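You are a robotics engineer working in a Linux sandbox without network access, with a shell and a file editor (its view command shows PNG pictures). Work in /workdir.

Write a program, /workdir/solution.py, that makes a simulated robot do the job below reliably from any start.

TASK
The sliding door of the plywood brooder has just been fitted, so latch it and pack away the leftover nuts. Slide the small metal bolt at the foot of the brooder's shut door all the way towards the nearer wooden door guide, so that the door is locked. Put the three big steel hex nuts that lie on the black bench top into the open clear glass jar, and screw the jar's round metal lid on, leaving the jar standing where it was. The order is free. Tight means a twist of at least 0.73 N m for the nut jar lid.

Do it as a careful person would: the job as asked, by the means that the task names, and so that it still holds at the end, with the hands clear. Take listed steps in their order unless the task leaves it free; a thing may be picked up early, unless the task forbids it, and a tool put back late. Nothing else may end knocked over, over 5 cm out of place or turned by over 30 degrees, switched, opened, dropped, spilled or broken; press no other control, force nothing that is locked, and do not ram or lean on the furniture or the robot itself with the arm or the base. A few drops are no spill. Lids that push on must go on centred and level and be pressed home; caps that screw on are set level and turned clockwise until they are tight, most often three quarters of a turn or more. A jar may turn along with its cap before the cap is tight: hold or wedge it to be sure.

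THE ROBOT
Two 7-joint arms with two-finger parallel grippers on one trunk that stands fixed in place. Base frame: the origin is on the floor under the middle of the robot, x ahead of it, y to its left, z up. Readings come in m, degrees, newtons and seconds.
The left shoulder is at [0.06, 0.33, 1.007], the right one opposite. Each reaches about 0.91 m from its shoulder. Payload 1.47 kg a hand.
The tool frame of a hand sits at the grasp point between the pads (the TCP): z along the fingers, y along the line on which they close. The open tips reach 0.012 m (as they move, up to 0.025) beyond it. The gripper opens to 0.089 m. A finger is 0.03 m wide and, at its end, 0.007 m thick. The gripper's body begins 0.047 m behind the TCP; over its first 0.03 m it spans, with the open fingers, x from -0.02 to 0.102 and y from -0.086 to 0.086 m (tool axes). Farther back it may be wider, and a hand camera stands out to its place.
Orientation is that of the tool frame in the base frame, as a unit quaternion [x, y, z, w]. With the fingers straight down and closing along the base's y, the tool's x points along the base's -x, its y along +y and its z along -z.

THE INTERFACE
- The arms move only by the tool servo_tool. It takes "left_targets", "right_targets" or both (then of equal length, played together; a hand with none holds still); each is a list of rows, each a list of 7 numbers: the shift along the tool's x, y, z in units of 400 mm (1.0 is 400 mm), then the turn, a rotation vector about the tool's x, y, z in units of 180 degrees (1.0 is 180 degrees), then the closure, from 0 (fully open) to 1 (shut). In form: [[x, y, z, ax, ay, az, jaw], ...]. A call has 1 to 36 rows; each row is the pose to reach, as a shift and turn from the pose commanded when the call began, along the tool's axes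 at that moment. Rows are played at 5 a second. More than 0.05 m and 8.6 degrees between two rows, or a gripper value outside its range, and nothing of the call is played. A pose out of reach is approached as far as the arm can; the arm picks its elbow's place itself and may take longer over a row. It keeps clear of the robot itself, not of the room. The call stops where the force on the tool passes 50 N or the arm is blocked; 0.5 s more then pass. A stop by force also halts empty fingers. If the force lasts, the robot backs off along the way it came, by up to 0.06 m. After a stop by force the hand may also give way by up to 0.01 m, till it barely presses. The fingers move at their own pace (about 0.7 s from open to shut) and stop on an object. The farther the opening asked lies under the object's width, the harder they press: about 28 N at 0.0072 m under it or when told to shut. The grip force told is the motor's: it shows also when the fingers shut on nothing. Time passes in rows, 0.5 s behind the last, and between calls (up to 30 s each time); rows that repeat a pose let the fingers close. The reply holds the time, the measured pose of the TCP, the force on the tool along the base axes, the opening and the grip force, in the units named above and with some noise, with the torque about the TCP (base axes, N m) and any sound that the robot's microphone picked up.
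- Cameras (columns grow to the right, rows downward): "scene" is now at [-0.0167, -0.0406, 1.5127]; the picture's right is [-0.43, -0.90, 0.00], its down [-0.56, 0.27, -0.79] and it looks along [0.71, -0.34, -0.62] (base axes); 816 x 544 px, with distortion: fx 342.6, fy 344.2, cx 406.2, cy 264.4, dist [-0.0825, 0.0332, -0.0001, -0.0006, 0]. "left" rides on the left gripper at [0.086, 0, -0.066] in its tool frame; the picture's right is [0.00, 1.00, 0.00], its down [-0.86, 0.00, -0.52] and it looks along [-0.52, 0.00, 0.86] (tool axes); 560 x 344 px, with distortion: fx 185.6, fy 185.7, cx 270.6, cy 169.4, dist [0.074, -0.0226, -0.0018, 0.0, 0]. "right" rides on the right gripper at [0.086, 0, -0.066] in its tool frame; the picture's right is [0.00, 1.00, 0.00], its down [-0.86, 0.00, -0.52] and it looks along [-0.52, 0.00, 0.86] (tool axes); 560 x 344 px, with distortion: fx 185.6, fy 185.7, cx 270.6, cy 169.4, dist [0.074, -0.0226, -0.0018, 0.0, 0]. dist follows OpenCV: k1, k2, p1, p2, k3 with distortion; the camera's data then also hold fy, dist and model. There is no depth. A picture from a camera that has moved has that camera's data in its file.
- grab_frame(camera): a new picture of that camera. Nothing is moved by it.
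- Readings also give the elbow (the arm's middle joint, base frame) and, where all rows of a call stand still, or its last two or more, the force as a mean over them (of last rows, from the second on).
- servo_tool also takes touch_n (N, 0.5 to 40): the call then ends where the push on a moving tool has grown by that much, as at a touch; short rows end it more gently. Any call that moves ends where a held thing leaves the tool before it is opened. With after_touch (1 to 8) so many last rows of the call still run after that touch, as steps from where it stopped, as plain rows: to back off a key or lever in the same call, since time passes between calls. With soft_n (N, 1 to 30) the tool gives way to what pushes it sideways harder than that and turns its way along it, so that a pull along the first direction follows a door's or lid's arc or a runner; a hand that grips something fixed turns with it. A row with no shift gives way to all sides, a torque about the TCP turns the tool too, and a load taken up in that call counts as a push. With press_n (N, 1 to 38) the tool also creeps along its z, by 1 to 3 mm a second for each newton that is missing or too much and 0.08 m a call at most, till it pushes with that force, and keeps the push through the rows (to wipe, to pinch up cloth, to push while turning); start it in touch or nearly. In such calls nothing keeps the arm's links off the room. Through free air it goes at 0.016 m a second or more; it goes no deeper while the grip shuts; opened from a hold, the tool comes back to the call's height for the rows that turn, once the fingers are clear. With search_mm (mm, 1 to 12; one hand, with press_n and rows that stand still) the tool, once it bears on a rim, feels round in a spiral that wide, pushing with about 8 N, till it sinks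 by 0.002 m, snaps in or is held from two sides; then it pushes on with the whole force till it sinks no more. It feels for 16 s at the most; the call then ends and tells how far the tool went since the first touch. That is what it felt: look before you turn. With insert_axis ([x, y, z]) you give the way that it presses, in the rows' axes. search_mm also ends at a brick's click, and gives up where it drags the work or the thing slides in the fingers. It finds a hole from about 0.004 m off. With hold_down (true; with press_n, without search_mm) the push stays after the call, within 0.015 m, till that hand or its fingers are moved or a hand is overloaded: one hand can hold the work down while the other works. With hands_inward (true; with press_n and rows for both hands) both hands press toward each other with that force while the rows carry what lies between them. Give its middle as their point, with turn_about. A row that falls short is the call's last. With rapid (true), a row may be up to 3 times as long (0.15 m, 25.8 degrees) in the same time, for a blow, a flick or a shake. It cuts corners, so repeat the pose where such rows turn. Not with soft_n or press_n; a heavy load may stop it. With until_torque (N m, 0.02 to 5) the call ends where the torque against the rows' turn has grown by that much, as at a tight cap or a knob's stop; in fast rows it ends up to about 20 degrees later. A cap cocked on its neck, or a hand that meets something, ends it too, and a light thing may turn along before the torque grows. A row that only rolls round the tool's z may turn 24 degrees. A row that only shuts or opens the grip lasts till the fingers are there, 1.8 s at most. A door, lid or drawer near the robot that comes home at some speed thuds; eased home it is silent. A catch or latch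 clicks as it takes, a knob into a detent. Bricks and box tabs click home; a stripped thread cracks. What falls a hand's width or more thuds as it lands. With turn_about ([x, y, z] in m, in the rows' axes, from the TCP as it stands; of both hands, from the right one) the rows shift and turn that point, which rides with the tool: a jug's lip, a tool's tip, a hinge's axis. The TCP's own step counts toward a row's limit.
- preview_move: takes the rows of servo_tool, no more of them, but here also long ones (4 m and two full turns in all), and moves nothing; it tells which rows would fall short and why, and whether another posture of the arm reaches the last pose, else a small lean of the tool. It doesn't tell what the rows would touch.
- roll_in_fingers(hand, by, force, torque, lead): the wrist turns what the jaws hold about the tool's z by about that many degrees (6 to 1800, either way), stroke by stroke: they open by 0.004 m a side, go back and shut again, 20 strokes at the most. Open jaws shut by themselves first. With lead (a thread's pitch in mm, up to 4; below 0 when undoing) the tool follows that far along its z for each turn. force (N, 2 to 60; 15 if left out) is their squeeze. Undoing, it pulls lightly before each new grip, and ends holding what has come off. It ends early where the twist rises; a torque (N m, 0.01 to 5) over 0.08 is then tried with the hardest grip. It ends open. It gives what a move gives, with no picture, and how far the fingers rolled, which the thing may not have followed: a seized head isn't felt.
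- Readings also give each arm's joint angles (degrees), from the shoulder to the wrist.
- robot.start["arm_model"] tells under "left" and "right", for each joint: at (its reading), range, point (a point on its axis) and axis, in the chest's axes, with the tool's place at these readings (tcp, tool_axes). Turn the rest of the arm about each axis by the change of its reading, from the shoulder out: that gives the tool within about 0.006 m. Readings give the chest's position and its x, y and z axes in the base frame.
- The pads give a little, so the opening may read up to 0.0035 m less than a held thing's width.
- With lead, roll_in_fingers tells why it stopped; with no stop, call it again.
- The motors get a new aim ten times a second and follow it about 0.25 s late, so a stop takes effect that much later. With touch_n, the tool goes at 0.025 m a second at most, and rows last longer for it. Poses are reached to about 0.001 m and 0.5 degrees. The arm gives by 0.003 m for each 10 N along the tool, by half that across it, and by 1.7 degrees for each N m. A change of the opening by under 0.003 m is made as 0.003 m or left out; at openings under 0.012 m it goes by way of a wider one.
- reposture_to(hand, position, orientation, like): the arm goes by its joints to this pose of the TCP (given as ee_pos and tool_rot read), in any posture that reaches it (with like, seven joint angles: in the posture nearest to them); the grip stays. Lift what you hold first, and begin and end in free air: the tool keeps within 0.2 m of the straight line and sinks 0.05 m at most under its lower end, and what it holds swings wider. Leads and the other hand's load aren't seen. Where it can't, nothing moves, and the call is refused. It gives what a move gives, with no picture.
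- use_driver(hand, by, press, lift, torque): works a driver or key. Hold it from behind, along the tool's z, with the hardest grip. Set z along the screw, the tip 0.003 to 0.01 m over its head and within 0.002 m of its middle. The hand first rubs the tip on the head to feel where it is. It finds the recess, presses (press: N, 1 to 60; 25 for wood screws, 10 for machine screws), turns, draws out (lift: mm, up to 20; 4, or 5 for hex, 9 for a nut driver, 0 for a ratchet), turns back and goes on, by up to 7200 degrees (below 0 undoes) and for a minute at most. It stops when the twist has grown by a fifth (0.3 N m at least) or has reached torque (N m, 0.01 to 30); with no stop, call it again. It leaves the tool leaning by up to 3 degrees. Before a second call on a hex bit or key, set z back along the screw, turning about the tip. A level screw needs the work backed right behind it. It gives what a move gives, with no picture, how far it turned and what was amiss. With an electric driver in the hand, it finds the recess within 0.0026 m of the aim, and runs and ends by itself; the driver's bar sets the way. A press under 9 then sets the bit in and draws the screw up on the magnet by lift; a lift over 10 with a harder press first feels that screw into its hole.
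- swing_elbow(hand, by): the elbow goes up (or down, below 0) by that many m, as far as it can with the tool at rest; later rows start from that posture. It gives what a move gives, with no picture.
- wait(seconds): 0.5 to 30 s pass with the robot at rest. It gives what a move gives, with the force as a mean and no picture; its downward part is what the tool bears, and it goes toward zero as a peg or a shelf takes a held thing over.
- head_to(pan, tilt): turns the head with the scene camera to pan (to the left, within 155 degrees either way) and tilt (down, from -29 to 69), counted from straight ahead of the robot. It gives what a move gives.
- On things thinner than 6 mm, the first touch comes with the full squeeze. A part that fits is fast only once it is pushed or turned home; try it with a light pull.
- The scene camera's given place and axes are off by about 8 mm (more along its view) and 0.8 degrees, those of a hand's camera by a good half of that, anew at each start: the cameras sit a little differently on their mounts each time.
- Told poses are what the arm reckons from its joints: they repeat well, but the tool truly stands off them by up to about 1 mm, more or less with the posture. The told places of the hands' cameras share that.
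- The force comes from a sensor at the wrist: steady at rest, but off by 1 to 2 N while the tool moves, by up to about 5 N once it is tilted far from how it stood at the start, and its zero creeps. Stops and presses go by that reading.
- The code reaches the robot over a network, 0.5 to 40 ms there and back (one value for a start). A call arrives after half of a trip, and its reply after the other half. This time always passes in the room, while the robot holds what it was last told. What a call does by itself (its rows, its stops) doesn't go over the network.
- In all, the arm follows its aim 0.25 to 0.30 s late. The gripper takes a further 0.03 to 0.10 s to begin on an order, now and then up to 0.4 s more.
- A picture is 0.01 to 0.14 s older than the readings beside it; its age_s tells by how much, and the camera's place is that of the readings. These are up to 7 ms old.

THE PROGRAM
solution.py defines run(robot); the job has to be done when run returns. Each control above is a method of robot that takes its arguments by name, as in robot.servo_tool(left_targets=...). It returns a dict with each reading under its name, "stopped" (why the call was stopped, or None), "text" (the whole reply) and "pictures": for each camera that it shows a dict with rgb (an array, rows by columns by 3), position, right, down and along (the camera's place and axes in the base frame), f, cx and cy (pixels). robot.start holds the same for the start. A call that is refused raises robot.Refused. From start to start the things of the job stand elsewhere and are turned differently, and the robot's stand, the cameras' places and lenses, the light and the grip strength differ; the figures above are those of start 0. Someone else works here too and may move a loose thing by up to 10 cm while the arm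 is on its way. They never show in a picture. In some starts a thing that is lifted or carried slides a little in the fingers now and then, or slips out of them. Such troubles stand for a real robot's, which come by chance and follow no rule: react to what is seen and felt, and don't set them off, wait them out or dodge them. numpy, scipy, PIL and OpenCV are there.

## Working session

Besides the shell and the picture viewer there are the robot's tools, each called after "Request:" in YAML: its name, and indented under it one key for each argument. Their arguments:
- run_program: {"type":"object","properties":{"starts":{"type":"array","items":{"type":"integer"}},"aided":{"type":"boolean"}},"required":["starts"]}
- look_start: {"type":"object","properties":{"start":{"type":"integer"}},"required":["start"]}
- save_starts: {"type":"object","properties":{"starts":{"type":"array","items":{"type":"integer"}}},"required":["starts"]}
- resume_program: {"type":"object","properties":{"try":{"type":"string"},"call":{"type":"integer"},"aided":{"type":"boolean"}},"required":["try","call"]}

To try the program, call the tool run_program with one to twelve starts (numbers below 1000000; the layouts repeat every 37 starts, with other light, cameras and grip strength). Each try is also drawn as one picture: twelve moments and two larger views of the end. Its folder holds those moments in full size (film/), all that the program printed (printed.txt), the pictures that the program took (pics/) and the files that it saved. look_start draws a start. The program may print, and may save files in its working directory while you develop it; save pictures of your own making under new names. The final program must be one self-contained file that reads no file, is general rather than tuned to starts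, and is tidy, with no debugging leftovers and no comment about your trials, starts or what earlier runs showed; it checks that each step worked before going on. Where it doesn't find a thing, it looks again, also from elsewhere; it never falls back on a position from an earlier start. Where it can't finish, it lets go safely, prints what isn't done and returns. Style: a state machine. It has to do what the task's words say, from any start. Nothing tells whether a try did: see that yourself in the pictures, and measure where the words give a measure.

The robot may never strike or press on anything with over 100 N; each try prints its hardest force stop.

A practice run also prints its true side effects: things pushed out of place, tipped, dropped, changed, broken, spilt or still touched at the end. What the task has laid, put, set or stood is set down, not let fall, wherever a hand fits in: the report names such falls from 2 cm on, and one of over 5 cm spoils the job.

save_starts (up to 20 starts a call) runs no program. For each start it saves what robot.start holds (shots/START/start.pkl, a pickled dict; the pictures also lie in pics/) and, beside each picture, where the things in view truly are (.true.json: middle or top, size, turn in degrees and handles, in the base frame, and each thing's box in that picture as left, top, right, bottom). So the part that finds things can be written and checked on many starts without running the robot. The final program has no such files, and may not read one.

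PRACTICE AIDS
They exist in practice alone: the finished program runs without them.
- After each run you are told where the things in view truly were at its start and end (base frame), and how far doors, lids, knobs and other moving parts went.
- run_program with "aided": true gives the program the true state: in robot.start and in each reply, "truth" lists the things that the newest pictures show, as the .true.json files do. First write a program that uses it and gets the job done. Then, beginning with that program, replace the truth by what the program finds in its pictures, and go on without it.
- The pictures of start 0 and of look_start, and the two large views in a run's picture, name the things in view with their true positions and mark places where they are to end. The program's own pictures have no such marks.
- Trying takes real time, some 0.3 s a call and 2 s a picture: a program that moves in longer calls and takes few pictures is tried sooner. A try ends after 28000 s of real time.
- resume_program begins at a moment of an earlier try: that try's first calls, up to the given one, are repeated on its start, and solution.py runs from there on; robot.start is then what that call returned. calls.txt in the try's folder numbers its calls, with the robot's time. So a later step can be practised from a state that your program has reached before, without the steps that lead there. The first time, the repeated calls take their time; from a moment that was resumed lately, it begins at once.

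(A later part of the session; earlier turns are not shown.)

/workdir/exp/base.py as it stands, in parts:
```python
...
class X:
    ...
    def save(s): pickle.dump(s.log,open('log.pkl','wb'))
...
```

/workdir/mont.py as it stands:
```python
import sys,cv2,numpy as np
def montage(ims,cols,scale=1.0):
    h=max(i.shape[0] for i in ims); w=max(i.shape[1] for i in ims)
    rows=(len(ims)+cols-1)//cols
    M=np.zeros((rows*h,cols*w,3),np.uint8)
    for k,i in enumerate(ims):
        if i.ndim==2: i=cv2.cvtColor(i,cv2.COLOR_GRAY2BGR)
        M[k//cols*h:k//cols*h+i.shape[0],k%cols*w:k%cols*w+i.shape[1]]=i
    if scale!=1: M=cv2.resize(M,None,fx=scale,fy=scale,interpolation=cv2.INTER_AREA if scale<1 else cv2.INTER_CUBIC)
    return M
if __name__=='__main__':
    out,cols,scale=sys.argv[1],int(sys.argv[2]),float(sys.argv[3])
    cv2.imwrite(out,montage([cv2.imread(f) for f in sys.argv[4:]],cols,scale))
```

Request:
run_program:
  starts: [3024,3025,3026,3027,3028,3029,3030,3031,3032,3033,3034,3035]

```text
start 3024: the program ran to its end; ended at 305 s after 150 calls; force stops 0; side effects: none; picture: runs/038_start3024/film.png
truly, at the start (base frame, m): brooder door bolt middle [0.634, -0.246, 0.916], slid to 0.022 (shut 0.0, open 0.022); m-sixteen hex nut middle [0.588, -0.09, 0.886], turned -135.0 degrees; nut jar middle [0.468, -0.083, 0.931], turned -135.0 degrees; m-sixteen hex nut middle [0.645, -0.034, 0.886], turned -135.0 degrees; m-sixteen hex nut middle [0.503, -0.189, 0.886], turned -135.0 degrees; nut jar lid middle [0.567, 0.016, 0.886], turned -135.0 degrees; brooder door middle [0.697, -0.211, 1.038], slid to -0.0 (shut 0.0, open 0.25)
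truly, at the end (base frame, m): brooder door bolt middle [0.618, -0.261, 0.916], slid to 0.0 (shut 0.0, open 0.022); m-sixteen hex nut middle [0.467, -0.101, 0.896], turned -115.0 degrees; nut jar middle [0.468, -0.086, 0.931], turned -135.0 degrees; m-sixteen hex nut middle [0.465, -0.07, 0.903], turned -142.0 degrees; m-sixteen hex nut middle [0.469, -0.071, 0.89], turned -141.0 degrees; nut jar lid middle [0.468, -0.086, 0.981], turned -33.0 degrees; brooder door middle [0.697, -0.211, 1.038], slid to -0.0 (shut 0.0, open 0.25); vice jaw middle [0.592, 0.197, 0.821], slid to 0.096 (shut 0.0, open 0.1)
truly, parts that move: brooder door bolt slides from 0 (shut) to 22 (open) mm: 22 at the start, -0 to 22 on the way, 0 at the end; brooder door slides from 0 (shut) to 250 (open) mm: -0 at the start, -0 to -0 on the way, -0 at the end; vice jaw slides from 0 (shut) to 100 (open) mm: 96 at the start, 96 to 96 on the way, 96 at the end; vice handle turns from 0 (shut) to 4500 (open) degrees: 4320 at the start, 4320 to 4320 on the way, 4320 at the end
Done: door latched, nuts in the jar, lid tightened to 0.97 N m.

start 3025: the program ran to its end; ended at 300 s after 140 calls; force stops 0; side effects: none; picture: runs/038_start3025/film.png
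truly, at the start (base frame, m): brooder door bolt middle [0.673, -0.203, 0.916], slid to 0.022 (shut 0.0, open 0.022); m-sixteen hex nut middle [0.627, -0.047, 0.886], turned -135.0 degrees; nut jar middle [0.507, -0.04, 0.931], turned -135.0 degrees; m-sixteen hex nut middle [0.684, 0.009, 0.886], turned -135.0 degrees; m-sixteen hex nut middle [0.542, -0.146, 0.886], turned -135.0 degrees
truly, at the end (base frame, m): brooder door bolt middle [0.657, -0.218, 0.916], slid to -0.0 (shut 0.0, open 0.022); m-sixteen hex nut middle [0.493, -0.03, 0.903], turned -150.0 degrees; nut jar middle [0.507, -0.039, 0.931], turned -136.0 degrees; m-sixteen hex nut middle [0.523, -0.042, 0.9], turned -108.0 degrees; m-sixteen hex nut middle [0.501, -0.035, 0.89], turned -140.0 degrees; nut jar lid middle [0.507, -0.039, 0.981], turned -34.0 degrees; brooder door middle [0.735, -0.168, 1.038], slid to -0.0 (shut 0.0, open 0.25); vice jaw middle [0.557, 0.232, 0.821], slid to 0.096 (shut 0.0, open 0.1)
truly, parts that move: brooder door bolt slides from 0 (shut) to 22 (open) mm: 22 at the start, -0 to 22 on the way, -0 at the end; brooder door slides from 0 (shut) to 250 (open) mm: -0 at the start, -0 to -0 on the way, -0 at the end; vice jaw slides from 0 (shut) to 100 (open) mm: 96 at the start, 96 to 96 on the way, 96 at the end; vice handle turns from 0 (shut) to 4500 (open) degrees: 4320 at the start, 4320 to 4320 on the way, 4320 at the end
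Done: door latched, nuts in the jar, lid tightened to 1.00 N m.

start 3026: the program ran to its end; ended at 303 s after 146 calls; force stops 0; side effects: none; picture: runs/038_start3026/film.png
truly, at the start (base frame, m): brooder door bolt middle [0.707, -0.173, 0.916], slid to 0.022 (shut 0.0, open 0.022); m-sixteen hex nut middle [0.661, -0.018, 0.886], turned -135.0 degrees; nut jar middle [0.541, -0.011, 0.931], turned -135.0 degrees; m-sixteen hex nut middle [0.718, 0.039, 0.886], turned -135.0 degrees; m-sixteen hex nut middle [0.576, -0.117, 0.886], turned -135.0 degrees; nut jar lid middle [0.64, 0.088, 0.886], turned -135.0 degrees; vice jaw middle [0.592, 0.197, 0.821], slid to 0.096 (shut 0.0, open 0.1)
truly, at the end (base frame, m): brooder door bolt middle [0.691, -0.189, 0.916], slid to -0.0 (shut 0.0, open 0.022); m-sixteen hex nut middle [0.525, -0.015, 0.9], turned -83.0 degrees; nut jar middle [0.541, -0.01, 0.931], turned -135.0 degrees; m-sixteen hex nut middle [0.553, -0.009, 0.903], turned -135.0 degrees; nut jar lid middle [0.541, -0.01, 0.981], turned -30.0 degrees; brooder door middle [0.769, -0.138, 1.038], slid to -0.0 (shut 0.0, open 0.25); vice jaw middle [0.592, 0.197, 0.821], slid to 0.096 (shut 0.0, open 0.1); vice handle middle [0.576, 0.213, 0.747], turned to 4320.0 degrees (shut 0.0, open 4500.0)
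truly, parts that move: brooder door bolt slides from 0 (shut) to 22 (open) mm: 22 at the start, -0 to 22 on the way, -0 at the end; vice jaw slides from 0 (shut) to 100 (open) mm: 96 at the start, 96 to 96 on the way, 96 at the end; brooder door slides from 0 (shut) to 250 (open) mm: -0 at the start, -0 to -0 on the way, -0 at the end; vice handle turns from 0 (shut) to 4500 (open) degrees: 4320 at the start, 4320 to 4320 on the way, 4320 at the end
Done: door latched, nuts in the jar, lid tightened to 0.99 N m.

start 3027: the program ran to its end; ended at 316 s after 154 calls; force stops 0; side effects: none; picture: runs/038_start3027/film.png
truly, at the start (base frame, m): brooder door bolt middle [0.725, -0.326, 0.916], slid to 0.022 (shut 0.0, open 0.022); m-sixteen hex nut middle [0.68, -0.17, 0.886], turned -135.0 degrees; nut jar middle [0.559, -0.163, 0.931], turned -135.0 degrees; m-sixteen hex nut middle [0.736, -0.114, 0.886], turned -135.0 degrees; m-sixteen hex nut middle [0.595, -0.269, 0.886], turned -135.0 degrees
truly, at the end (base frame, m): brooder door bolt middle [0.71, -0.341, 0.916], slid to 0.0 (shut 0.0, open 0.022); m-sixteen hex nut middle [0.547, -0.156, 0.896], turned -116.0 degrees; nut jar middle [0.558, -0.165, 0.931], turned -135.0 degrees; m-sixteen hex nut middle [0.562, -0.184, 0.912], turned -152.0 degrees; m-sixteen hex nut middle [0.573, -0.172, 0.89], turned -128.0 degrees; nut jar lid middle [0.558, -0.165, 0.981], turned -33.0 degrees; brooder door middle [0.788, -0.291, 1.038], slid to -0.0 (shut 0.0, open 0.25); vice jaw middle [0.592, 0.126, 0.821], slid to 0.096 (shut 0.0, open 0.1)
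truly, parts that move: brooder door bolt slides from 0 (shut) to 22 (open) mm: 22 at the start, -0 to 22 on the way, 0 at the end; brooder door slides from 0 (shut) to 250 (open) mm: -0 at the start, -0 to -0 on the way, -0 at the end; vice jaw slides from 0 (shut) to 100 (open) mm: 96 at the start, 96 to 96 on the way, 96 at the end; vice handle turns from 0 (shut) to 4500 (open) degrees: 4320 at the start, 4320 to 4320 on the way, 4320 at the end
Done: door latched, nuts in the jar, lid tightened to 0.96 N m.

start 3028: the program ran to its end; ended at 309 s after 151 calls; force stops 0; side effects: none; picture: runs/038_start3028/film.png
truly, at the start (base frame, m): brooder door bolt middle [0.752, -0.128, 0.916], slid to 0.022 (shut 0.0, open 0.022); m-sixteen hex nut middle [0.706, 0.028, 0.886], turned -135.0 degrees; nut jar middle [0.586, 0.035, 0.931], turned -135.0 degrees; m-sixteen hex nut middle [0.763, 0.084, 0.886], turned -135.0 degrees; m-sixteen hex nut middle [0.622, -0.071, 0.886], turned -135.0 degrees
truly, at the end (base frame, m): brooder door bolt middle [0.736, -0.144, 0.916], slid to -0.0 (shut 0.0, open 0.022); m-sixteen hex nut middle [0.571, 0.024, 0.89], turned -144.0 degrees; nut jar middle [0.584, 0.033, 0.931], turned -146.0 degrees; m-sixteen hex nut middle [0.599, 0.031, 0.897], turned -138.0 degrees; m-sixteen hex nut middle [0.579, 0.053, 0.9], turned -161.0 degrees; nut jar lid middle [0.584, 0.033, 0.981], turned -48.0 degrees; brooder door middle [0.815, -0.093, 1.038], slid to -0.0 (shut 0.0, open 0.25); vice jaw middle [0.592, 0.197, 0.821], slid to 0.096 (shut 0.0, open 0.1); vice handle middle [0.576, 0.213, 0.747], turned to 4320.0 degrees (shut 0.0, open 4500.0)
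truly, parts that move: brooder door bolt slides from 0 (shut) to 22 (open) mm: 22 at the start, -0 to 22 on the way, -0 at the end; brooder door slides from 0 (shut) to 250 (open) mm: -0 at the start, -0 to -0 on the way, -0 at the end; vice jaw slides from 0 (shut) to 100 (open) mm: 96 at the start, 96 to 96 on the way, 96 at the end; vice handle turns from 0 (shut) to 4500 (open) degrees: 4320 at the start, 4320 to 4320 on the way, 4320 at the end
Done: door latched, nuts in the jar, lid tightened to 1.03 N m.

start 3029: the program ran to its end; ended at 312 s after 146 calls; force stops 0; side effects: none; picture: runs/038_start3029/film.png
truly, at the start (base frame, m): brooder door bolt middle [0.681, -0.199, 0.916], slid to 0.022 (shut 0.0, open 0.022); m-sixteen hex nut middle [0.635, -0.044, 0.886], turned -135.0 degrees; nut jar middle [0.515, -0.037, 0.931], turned -135.0 degrees; m-sixteen hex nut middle [0.692, 0.013, 0.886], turned -135.0 degrees; m-sixteen hex nut middle [0.55, -0.143, 0.886], turned -135.0 degrees
truly, at the end (base frame, m): brooder door bolt middle [0.665, -0.215, 0.916], slid to 0.0 (shut 0.0, open 0.022); m-sixteen hex nut middle [0.498, -0.033, 0.904], turned -126.0 degrees; nut jar middle [0.514, -0.035, 0.931], turned -136.0 degrees; m-sixteen hex nut middle [0.498, -0.036, 0.89], turned -134.0 degrees; m-sixteen hex nut middle [0.529, -0.035, 0.896], turned -151.0 degrees; nut jar lid middle [0.514, -0.035, 0.981], turned -33.0 degrees; brooder door middle [0.743, -0.164, 1.038], slid to -0.0 (shut 0.0, open 0.25); vice jaw middle [0.557, 0.162, 0.821], slid to 0.096 (shut 0.0, open 0.1); vice handle middle [0.54, 0.178, 0.747], turned to 4320.0 degrees (shut 0.0, open 4500.0)
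truly, parts that move: brooder door bolt slides from 0 (shut) to 22 (open) mm: 22 at the start, -0 to 22 on the way, 0 at the end; brooder door slides from 0 (shut) to 250 (open) mm: -0 at the start, -0 to -0 on the way, -0 at the end; vice jaw slides from 0 (shut) to 100 (open) mm: 96 at the start, 96 to 96 on the way, 96 at the end; vice handle turns from 0 (shut) to 4500 (open) degrees: 4320 at the start, 4320 to 4320 on the way, 4320 at the end
Done: door latched, nuts in the jar, lid tightened to 0.95 N m.

start 3030: the program ran to its end; ended at 345 s after 170 calls; force stops 0; side effects: none; picture: runs/038_start3030/film.png
truly, at the start (base frame, m): brooder door bolt middle [0.685, -0.215, 0.916], slid to 0.022 (shut 0.0, open 0.022); m-sixteen hex nut middle [0.639, -0.059, 0.886], turned -135.0 degrees; nut jar middle [0.519, -0.052, 0.931], turned -135.0 degrees; m-sixteen hex nut middle [0.696, -0.003, 0.886], turned -135.0 degrees; m-sixteen hex nut middle [0.554, -0.158, 0.886], turned -135.0 degrees
truly, at the end (base frame, m): brooder door bolt middle [0.669, -0.23, 0.916], slid to 0.0 (shut 0.0, open 0.022); m-sixteen hex nut middle [0.515, -0.05, 0.903], turned -137.0 degrees; nut jar middle [0.516, -0.052, 0.931], turned -136.0 degrees; m-sixteen hex nut middle [0.509, -0.039, 0.916], turned -160.0 degrees; m-sixteen hex nut middle [0.514, -0.05, 0.89], turned -132.0 degrees; nut jar lid middle [0.516, -0.052, 0.981], turned -31.0 degrees; brooder door middle [0.747, -0.18, 1.038], slid to -0.0 (shut 0.0, open 0.25); vice jaw middle [0.627, 0.162, 0.821], slid to 0.096 (shut 0.0, open 0.1); vice handle middle [0.611, 0.178, 0.747], turned to 4320.0 degrees (shut 0.0, open 4500.0)
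truly, parts that move: brooder door bolt slides from 0 (shut) to 22 (open) mm: 22 at the start, -0 to 22 on the way, 0 at the end; brooder door slides from 0 (shut) to 250 (open) mm: -0 at the start, -0 to -0 on the way, -0 at the end; vice jaw slides from 0 (shut) to 100 (open) mm: 96 at the start, 96 to 96 on the way, 96 at the end; vice handle turns from 0 (shut) to 4500 (open) degrees: 4320 at the start, 4320 to 4320 on the way, 4320 at the end
FETCH_NUT: the right hand was stopped in row 7 (right hand): the held thing left the tool; the commanded pose is now the measured one
Done: door latched, nuts in the jar, lid tightened to 0.96 N m.

start 3031: the program ran to its end; ended at 345 s after 174 calls; force stops 0; side effects: none; picture: runs/038_start3031/film.png
truly, at the start (base frame, m): brooder door bolt middle [0.332, -0.74, 0.916], slid to 0.022 (shut 0.0, open 0.022); m-sixteen hex nut middle [0.41, -0.598, 0.886], turned -180.0 degrees; nut jar middle [0.33, -0.508, 0.931], turned 180.0 degrees; m-sixteen hex nut middle [0.49, -0.598, 0.886], turned -180.0 degrees; m-sixteen hex nut middle [0.28, -0.608, 0.886], turned -180.0 degrees; brooder door middle [0.401, -0.76, 1.038], slid to -0.0 (shut 0.0, open 0.25); wire mesh cover middle [0.387, -0.973, 1.201], turned 180.0 degrees
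truly, at the end (base frame, m): brooder door bolt middle [0.31, -0.74, 0.916], slid to -0.0 (shut 0.0, open 0.022); m-sixteen hex nut middle [0.338, -0.526, 0.9], turned -168.0 degrees; nut jar middle [0.331, -0.507, 0.931], turned 174.0 degrees; m-sixteen hex nut middle [0.327, -0.498, 0.903], turned 171.0 degrees; m-sixteen hex nut middle [0.33, -0.501, 0.89], turned 173.0 degrees; nut jar lid middle [0.331, -0.507, 0.981], turned -89.0 degrees; brooder door middle [0.401, -0.76, 1.038], slid to -0.0 (shut 0.0, open 0.25); vice jaw middle [0.558, -0.329, 0.821], slid to 0.096 (shut 0.0, open 0.1)
truly, parts that move: brooder door bolt slides from 0 (shut) to 22 (open) mm: 22 at the start, -0 to 22 on the way, -0 at the end; brooder door slides from 0 (shut) to 250 (open) mm: -0 at the start, -0 to -0 on the way, -0 at the end; vice jaw slides from 0 (shut) to 100 (open) mm: 96 at the start, 96 to 96 on the way, 96 at the end; vice handle turns from 0 (shut) to 4500 (open) degrees: 4320 at the start, 4320 to 4320 on the way, 4320 at the end
SEARCH: the brooder is not clearly seen
SEARCH: the brooder is not clearly seen
Done: door latched, nuts in the jar, lid tightened to 0.88 N m.

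start 3032: the program ran to its end; ended at 310 s after 148 calls; force stops 0; side effects: none; picture: runs/038_start3032/film.png
truly, at the start (base frame, m): brooder door bolt middle [0.67, -0.21, 0.916], slid to 0.022 (shut 0.0, open 0.022); m-sixteen hex nut middle [0.624, -0.054, 0.886], turned -135.0 degrees; nut jar middle [0.504, -0.047, 0.931], turned -135.0 degrees; m-sixteen hex nut middle [0.681, 0.002, 0.886], turned -135.0 degrees; m-sixteen hex nut middle [0.54, -0.153, 0.886], turned -135.0 degrees; nut jar lid middle [0.603, 0.052, 0.886], turned -135.0 degrees; brooder door middle [0.733, -0.175, 1.038], slid to -0.0 (shut 0.0, open 0.25); vice jaw middle [0.557, 0.162, 0.821], slid to 0.096 (shut 0.0, open 0.1)
truly, at the end (base frame, m): brooder door bolt middle [0.654, -0.225, 0.916], slid to 0.0 (shut 0.0, open 0.022); m-sixteen hex nut middle [0.49, -0.041, 0.89], turned -82.0 degrees; nut jar middle [0.503, -0.048, 0.931], turned -136.0 degrees; m-sixteen hex nut middle [0.518, -0.053, 0.89], turned 80.0 degrees; m-sixteen hex nut middle [0.518, -0.052, 0.903], turned -143.0 degrees; nut jar lid middle [0.503, -0.048, 0.981], turned -34.0 degrees; brooder door middle [0.733, -0.175, 1.038], slid to -0.0 (shut 0.0, open 0.25); vice jaw middle [0.557, 0.162, 0.821], slid to 0.096 (shut 0.0, open 0.1); vice handle middle [0.54, 0.178, 0.747], turned to 4320.0 degrees (shut 0.0, open 4500.0)
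truly, parts that move: brooder door bolt slides from 0 (shut) to 22 (open) mm: 22 at the start, -0 to 22 on the way, 0 at the end; brooder door slides from 0 (shut) to 250 (open) mm: -0 at the start, -0 to -0 on the way, -0 at the end; vice jaw slides from 0 (shut) to 100 (open) mm: 96 at the start, 96 to 96 on the way, 96 at the end; vice handle turns from 0 (shut) to 4500 (open) degrees: 4320 at the start, 4320 to 4320 on the way, 4320 at the end
Done: door latched, nuts in the jar, lid tightened to 0.97 N m.

start 3033: the program ran to its end; ended at 310 s after 150 calls; force stops 0; side effects: none; picture: runs/038_start3033/film.png
truly, at the start (base frame, m): brooder door bolt middle [0.67, -0.21, 0.916], slid to 0.022 (shut 0.0, open 0.022); m-sixteen hex nut middle [0.624, -0.054, 0.886], turned -135.0 degrees; nut jar middle [0.504, -0.047, 0.931], turned -135.0 degrees; m-sixteen hex nut middle [0.681, 0.002, 0.886], turned -135.0 degrees; m-sixteen hex nut middle [0.54, -0.153, 0.886], turned -135.0 degrees
truly, at the end (base frame, m): brooder door bolt middle [0.654, -0.226, 0.916], slid to 0.0 (shut 0.0, open 0.022); m-sixteen hex nut middle [0.49, -0.05, 0.903], turned -135.0 degrees; nut jar middle [0.506, -0.048, 0.931], turned -136.0 degrees; m-sixteen hex nut middle [0.503, -0.033, 0.89], turned -179.0 degrees; m-sixteen hex nut middle [0.506, -0.064, 0.89], turned -108.0 degrees; nut jar lid middle [0.506, -0.048, 0.981], turned -34.0 degrees; brooder door middle [0.733, -0.175, 1.038], slid to -0.0 (shut 0.0, open 0.25); vice jaw middle [0.557, 0.162, 0.821], slid to 0.096 (shut 0.0, open 0.1); vice handle middle [0.54, 0.178, 0.747], turned to 4320.0 degrees (shut 0.0, open 4500.0)
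truly, parts that move: brooder door bolt slides from 0 (shut) to 22 (open) mm: 22 at the start, -0 to 22 on the way, 0 at the end; brooder door slides from 0 (shut) to 250 (open) mm: -0 at the start, -0 to -0 on the way, -0 at the end; vice jaw slides from 0 (shut) to 100 (open) mm: 96 at the start, 96 to 96 on the way, 96 at the end; vice handle turns from 0 (shut) to 4500 (open) degrees: 4320 at the start, 4320 to 4320 on the way, 4320 at the end
Done: door latched, nuts in the jar, lid tightened to 0.96 N m.

start 3034: the program ran to its end; ended at 304 s after 148 calls; force stops 0; side effects: none; picture: runs/038_start3034/film.png
truly, at the start (base frame, m): brooder door bolt middle [0.656, -0.257, 0.916], slid to 0.022 (shut 0.0, open 0.022); m-sixteen hex nut middle [0.61, -0.101, 0.886], turned -135.0 degrees; nut jar middle [0.49, -0.094, 0.931], turned -135.0 degrees; m-sixteen hex nut middle [0.667, -0.044, 0.886], turned -135.0 degrees; m-sixteen hex nut middle [0.525, -0.2, 0.886], turned -135.0 degrees; brooder door middle [0.718, -0.222, 1.038], slid to -0.0 (shut 0.0, open 0.25); nut jar lid middle [0.589, 0.005, 0.886], turned -135.0 degrees
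truly, at the end (base frame, m): brooder door bolt middle [0.64, -0.272, 0.916], slid to 0.0 (shut 0.0, open 0.022); m-sixteen hex nut middle [0.474, -0.087, 0.89], turned -128.0 degrees; nut jar middle [0.489, -0.095, 0.931], turned -136.0 degrees; m-sixteen hex nut middle [0.498, -0.098, 0.903], turned -145.0 degrees; m-sixteen hex nut middle [0.501, -0.105, 0.89], turned -137.0 degrees; nut jar lid middle [0.489, -0.095, 0.981], turned -34.0 degrees; brooder door middle [0.718, -0.222, 1.038], slid to -0.0 (shut 0.0, open 0.25); vice jaw middle [0.521, 0.197, 0.821], slid to 0.096 (shut 0.0, open 0.1)
truly, parts that move: brooder door bolt slides from 0 (shut) to 22 (open) mm: 22 at the start, -0 to 22 on the way, 0 at the end; brooder door slides from 0 (shut) to 250 (open) mm: -0 at the start, -0 to -0 on the way, -0 at the end; vice jaw slides from 0 (shut) to 100 (open) mm: 96 at the start, 96 to 96 on the way, 96 at the end; vice handle turns from 0 (shut) to 4500 (open) degrees: 4320 at the start, 4320 to 4320 on the way, 4320 at the end
Done: door latched, nuts in the jar, lid tightened to 0.96 N m.

start 3035: the program ran to its end; ended at 326 s after 164 calls; force stops 0; side effects: none; picture: runs/038_start3035/film.png
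truly, at the start (base frame, m): brooder door bolt middle [0.666, -0.143, 0.916], slid to 0.022 (shut 0.0, open 0.022); m-sixteen hex nut middle [0.621, 0.013, 0.886], turned -135.0 degrees; nut jar middle [0.501, 0.02, 0.931], turned -135.0 degrees; m-sixteen hex nut middle [0.677, 0.069, 0.886], turned -135.0 degrees; m-sixteen hex nut middle [0.536, -0.086, 0.886], turned -135.0 degrees; nut jar lid middle [0.6, 0.119, 0.886], turned -135.0 degrees; vice jaw middle [0.521, 0.197, 0.821], slid to 0.096 (shut 0.0, open 0.1)
truly, at the end (base frame, m): brooder door bolt middle [0.651, -0.158, 0.916], slid to -0.0 (shut 0.0, open 0.022); m-sixteen hex nut middle [0.507, 0.002, 0.905], turned -148.0 degrees; nut jar middle [0.501, 0.017, 0.931], turned -148.0 degrees; m-sixteen hex nut middle [0.492, 0.029, 0.896], turned -136.0 degrees; m-sixteen hex nut middle [0.513, 0.006, 0.89], turned -148.0 degrees; nut jar lid middle [0.501, 0.017, 0.981], turned -50.0 degrees; brooder door middle [0.729, -0.108, 1.038], slid to -0.0 (shut 0.0, open 0.25); vice jaw middle [0.521, 0.197, 0.821], slid to 0.096 (shut 0.0, open 0.1); vice handle middle [0.505, 0.213, 0.747], turned to 4320.0 degrees (shut 0.0, open 4500.0)
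truly, parts that move: brooder door bolt slides from 0 (shut) to 22 (open) mm: 22 at the start, -0 to 22 on the way, -0 at the end; vice jaw slides from 0 (shut) to 100 (open) mm: 96 at the start, 96 to 96 on the way, 96 at the end; brooder door slides from 0 (shut) to 250 (open) mm: -0 at the start, -0 to -0 on the way, -0 at the end; vice handle turns from 0 (shut) to 4500 (open) degrees: 4320 at the start, 4320 to 4320 on the way, 4320 at the end
Done: door latched, nuts in the jar, lid tightened to 0.95 N m.
```

```bash
cd /workdir && md5sum solution.py && ls runs/038_start3026 && ls runs/038_start3026/pics/*.png | tail -40 && cat runs/038_start3026/printed.txt | tail -60
```

```text
1eff0af96344aca61ff59678a9a72414  solution.py
calls.txt
film
film.png
pics
printed.txt
solution.py
runs/038_start3026/pics/000_left.png
runs/038_start3026/pics/000_right.png
runs/038_start3026/pics/000_scene.png
runs/038_start3026/pics/004_left.png
runs/038_start3026/pics/006_left.png
runs/038_start3026/pics/012_left.png
runs/038_start3026/pics/015_left.png
runs/038_start3026/pics/019_left.png
runs/038_start3026/pics/032_left.png
runs/038_start3026/pics/035_left.png
runs/038_start3026/pics/044_left.png
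runs/038_start3026/pics/053_left.png
runs/038_start3026/pics/061_left.png
runs/038_start3026/pics/070_left.png
runs/038_start3026/pics/077_left.png
runs/038_start3026/pics/085_left.png
runs/038_start3026/pics/091_left.png
runs/038_start3026/pics/093_left.png
runs/038_start3026/pics/097_left.png
runs/038_start3026/pics/104_left.png
runs/038_start3026/pics/116_left.png
runs/038_start3026/pics/118_left.png
runs/038_start3026/pics/120_left.png
runs/038_start3026/pics/123_left.png
runs/038_start3026/pics/126_left.png
runs/038_start3026/pics/128_left.png
runs/038_start3026/pics/172_left.png
runs/038_start3026/pics/174_left.png
runs/038_start3026/pics/177_left.png
Done: door latched, nuts in the jar, lid tightened to 0.99 N m.
```

View /workdir/runs/038_start3026/film.png

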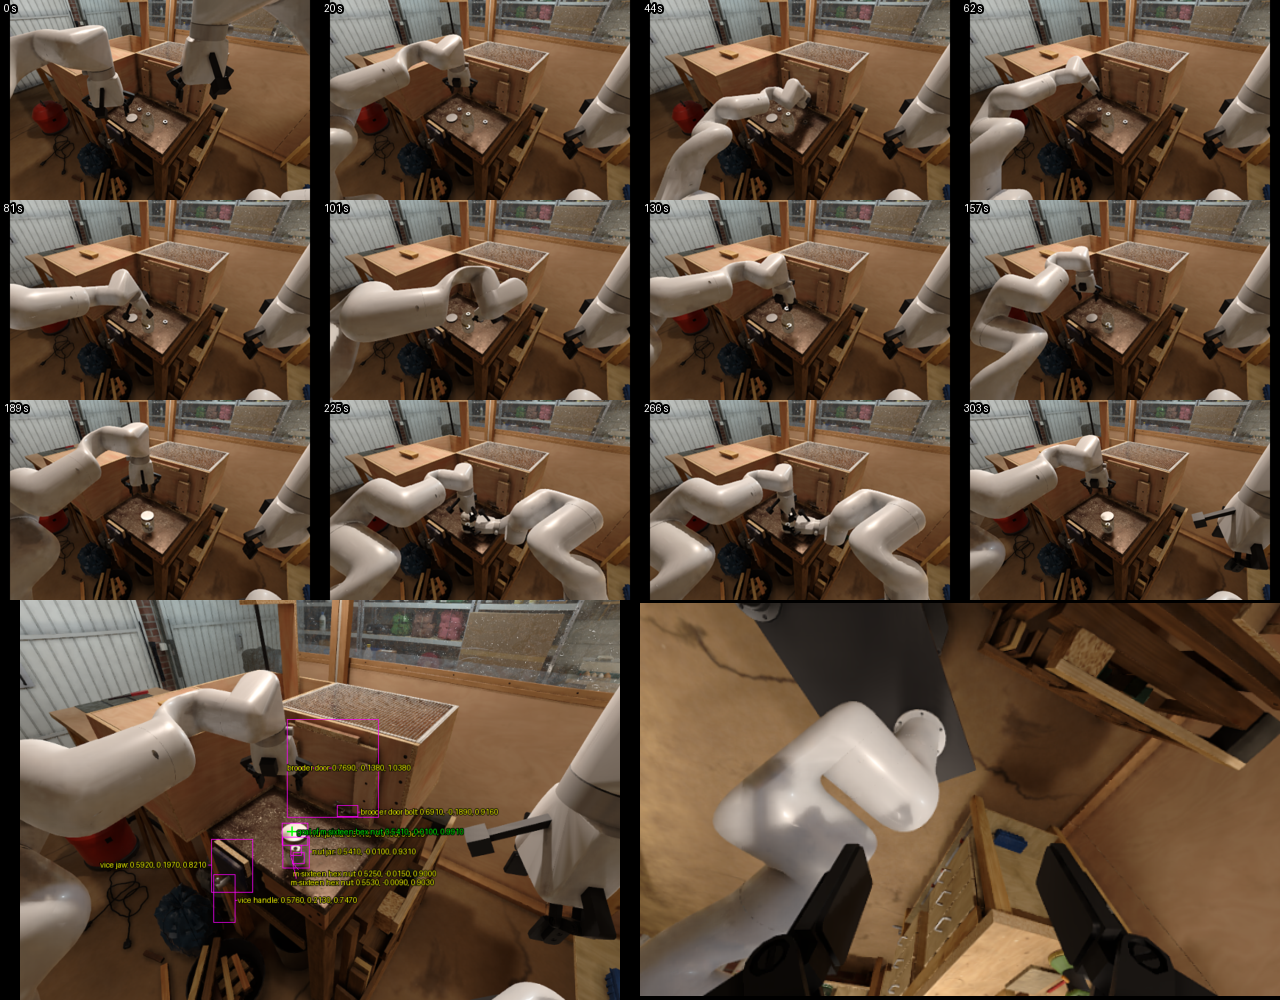

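```bash
cd /workdir && P=runs/038_start3026/pics && python3 mont.py v/a.png 3 1.0 $P/044_left.png $P/053_left.png $P/061_left.png $P/070_left.png $P/077_left.png $P/085_left.png $P/091_left.png $P/093_left.png $P/097_left.png $P/104_left.png $P/116_left.png $P/177_left.png; sed -n 40,105p runs/038_start3026/calls.txt | cut -c1-160
```

```text
40 87.5 s grab_frame
41 89.3 s servo_tool
42 95.3 s servo_tool
43 96.8 s servo_tool
44 99.2 s servo_tool
45 101.0 s servo_tool
46 101.0 s grab_frame
47 103.4 s servo_tool
48 106.5 s servo_tool
49 108.1 s servo_tool
50 109.4 s servo_tool
51 111.0 s servo_tool
52 114.1 s servo_tool
53 114.1 s grab_frame
54 115.9 s servo_tool
55 121.7 s servo_tool
56 123.2 s servo_tool
57 125.6 s servo_tool
58 127.8 s servo_tool
59 127.8 s grab_frame
60 129.6 s servo_tool
61 132.5 s servo_tool
62 134.1 s servo_tool
63 135.4 s servo_tool
64 140.9 s servo_tool
65 140.9 s grab_frame
66 143.3 s reposture_to
67 145.4 s reposture_to
68 147.4 s reposture_to
69 148.4 s servo_tool
70 148.4 s grab_frame
71 150.8 s servo_tool
72 150.8 s grab_frame
73 155.4 s servo_tool
74 157.4 s servo_tool
75 157.4 s grab_frame
76 159.1 s servo_tool
77 165.1 s servo_tool
78 166.6 s servo_tool
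79 169.0 s servo_tool
80 171.0 s servo_tool
81 171.0 s grab_frame
82 172.5 s servo_tool
83 173.8 s servo_tool
84 174.8 s servo_tool
85 175.7 s servo_tool
86 177.2 s wait
87 180.2 s servo_tool
88 181.8 s servo_tool
89 183.3 s servo_tool
90 188.7 s servo_tool
91 188.7 s grab_frame
92 194.4 s servo_tool
93 194.4 s grab_frame
94 195.8 s servo_tool
95 195.8 s grab_frame
96 200.3 s servo_tool
97 200.3 s grab_frame
98 201.7 s servo_tool
99 206.8 s servo_tool
100 206.8 s grab_frame
101 208.8 s servo_tool
102 208.8 s grab_frame
103 213.9 s servo_tool
104 215.5 s servo_tool
105 217.0 s servo_tool
```

View /workdir/v/a.png

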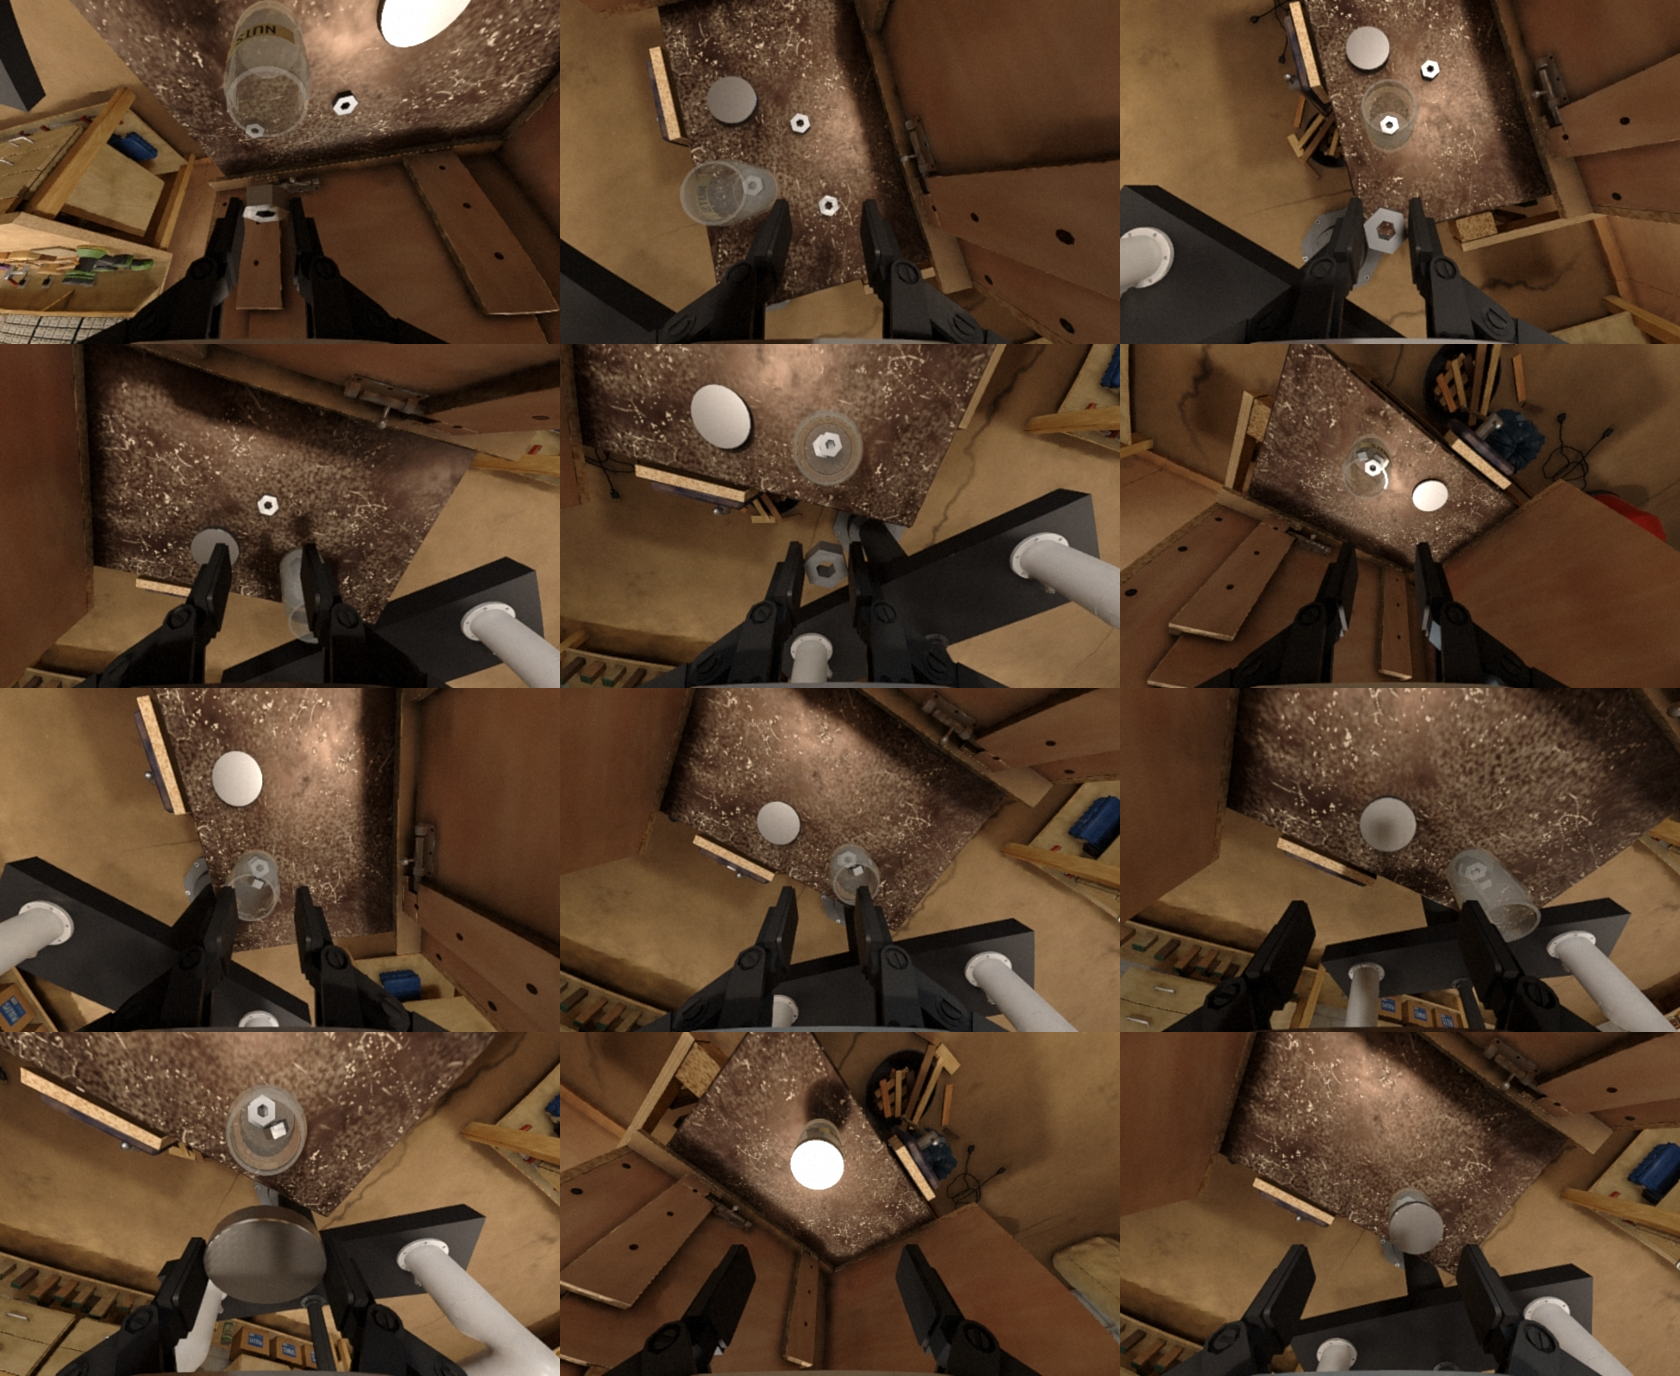

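```bash
cd /workdir && python3 - <<'E'
from PIL import Image
P='runs/038_start3026/pics/'
items=[('061',(270,120)),('077',(268,102)),('085',(247,122)),('091',(258,188)),('093',(293,180)),('097',(365,190)),('104',(267,88))]
W=Image.new('RGB',(4*420,2*420))
for i,(n,(x,y)) in enumerate(items):
    im=Image.open(P+n+'_left.png').convert('RGB').crop((x-35,y-35,x+35,y+35)).resize((420,420),Image.LANCZOS)
    W.paste(im,((i%4)*420,(i//4)*420))
W.save('v/b.png')
E
```

```text
(no output)
```

View /workdir/v/b.png

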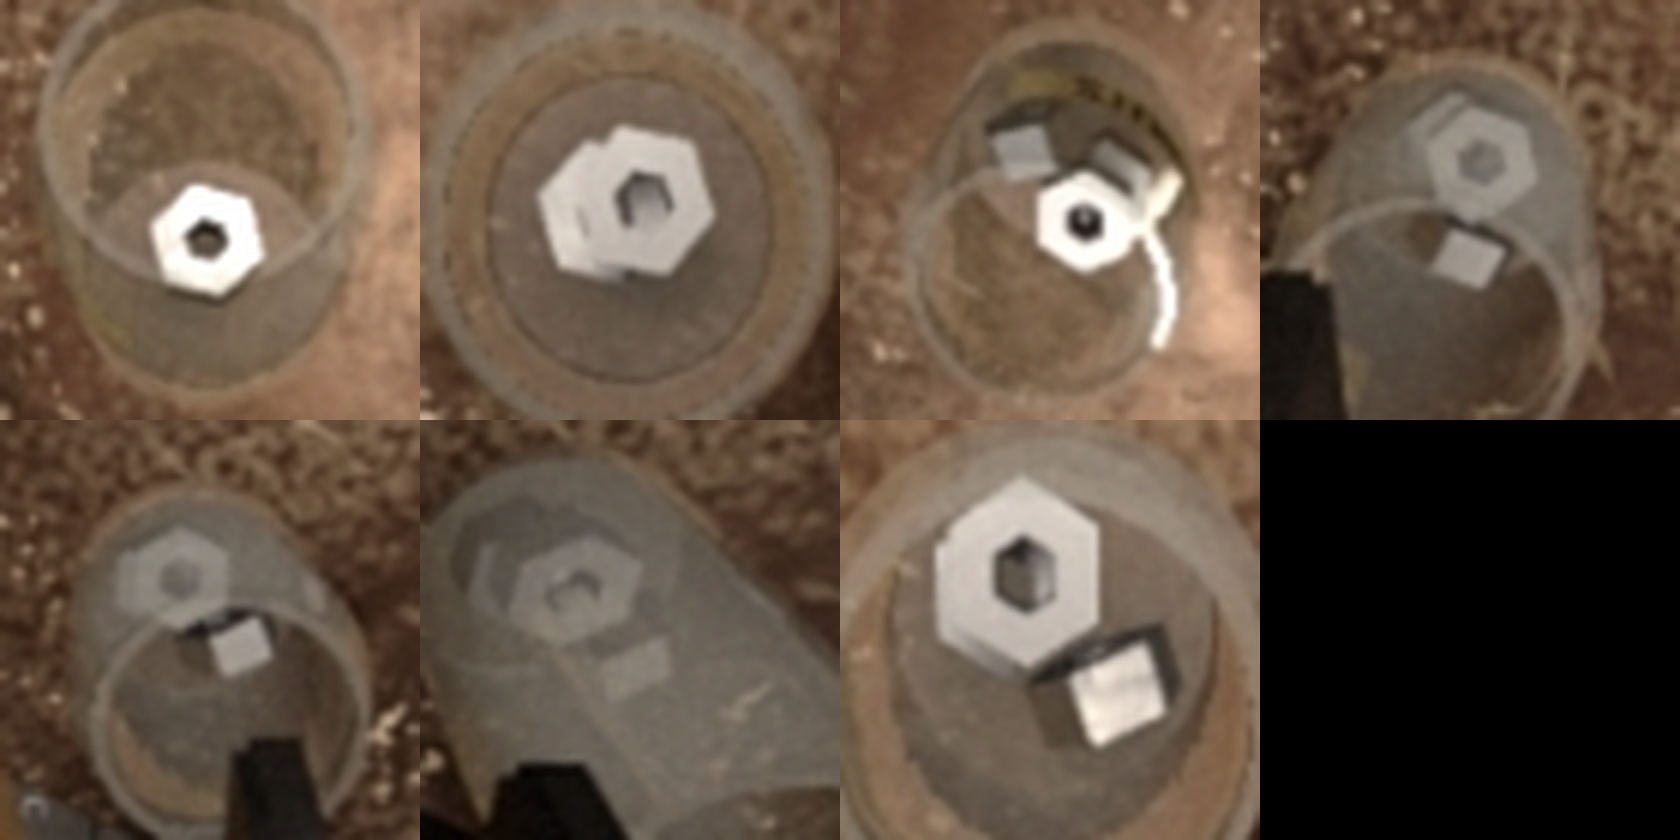

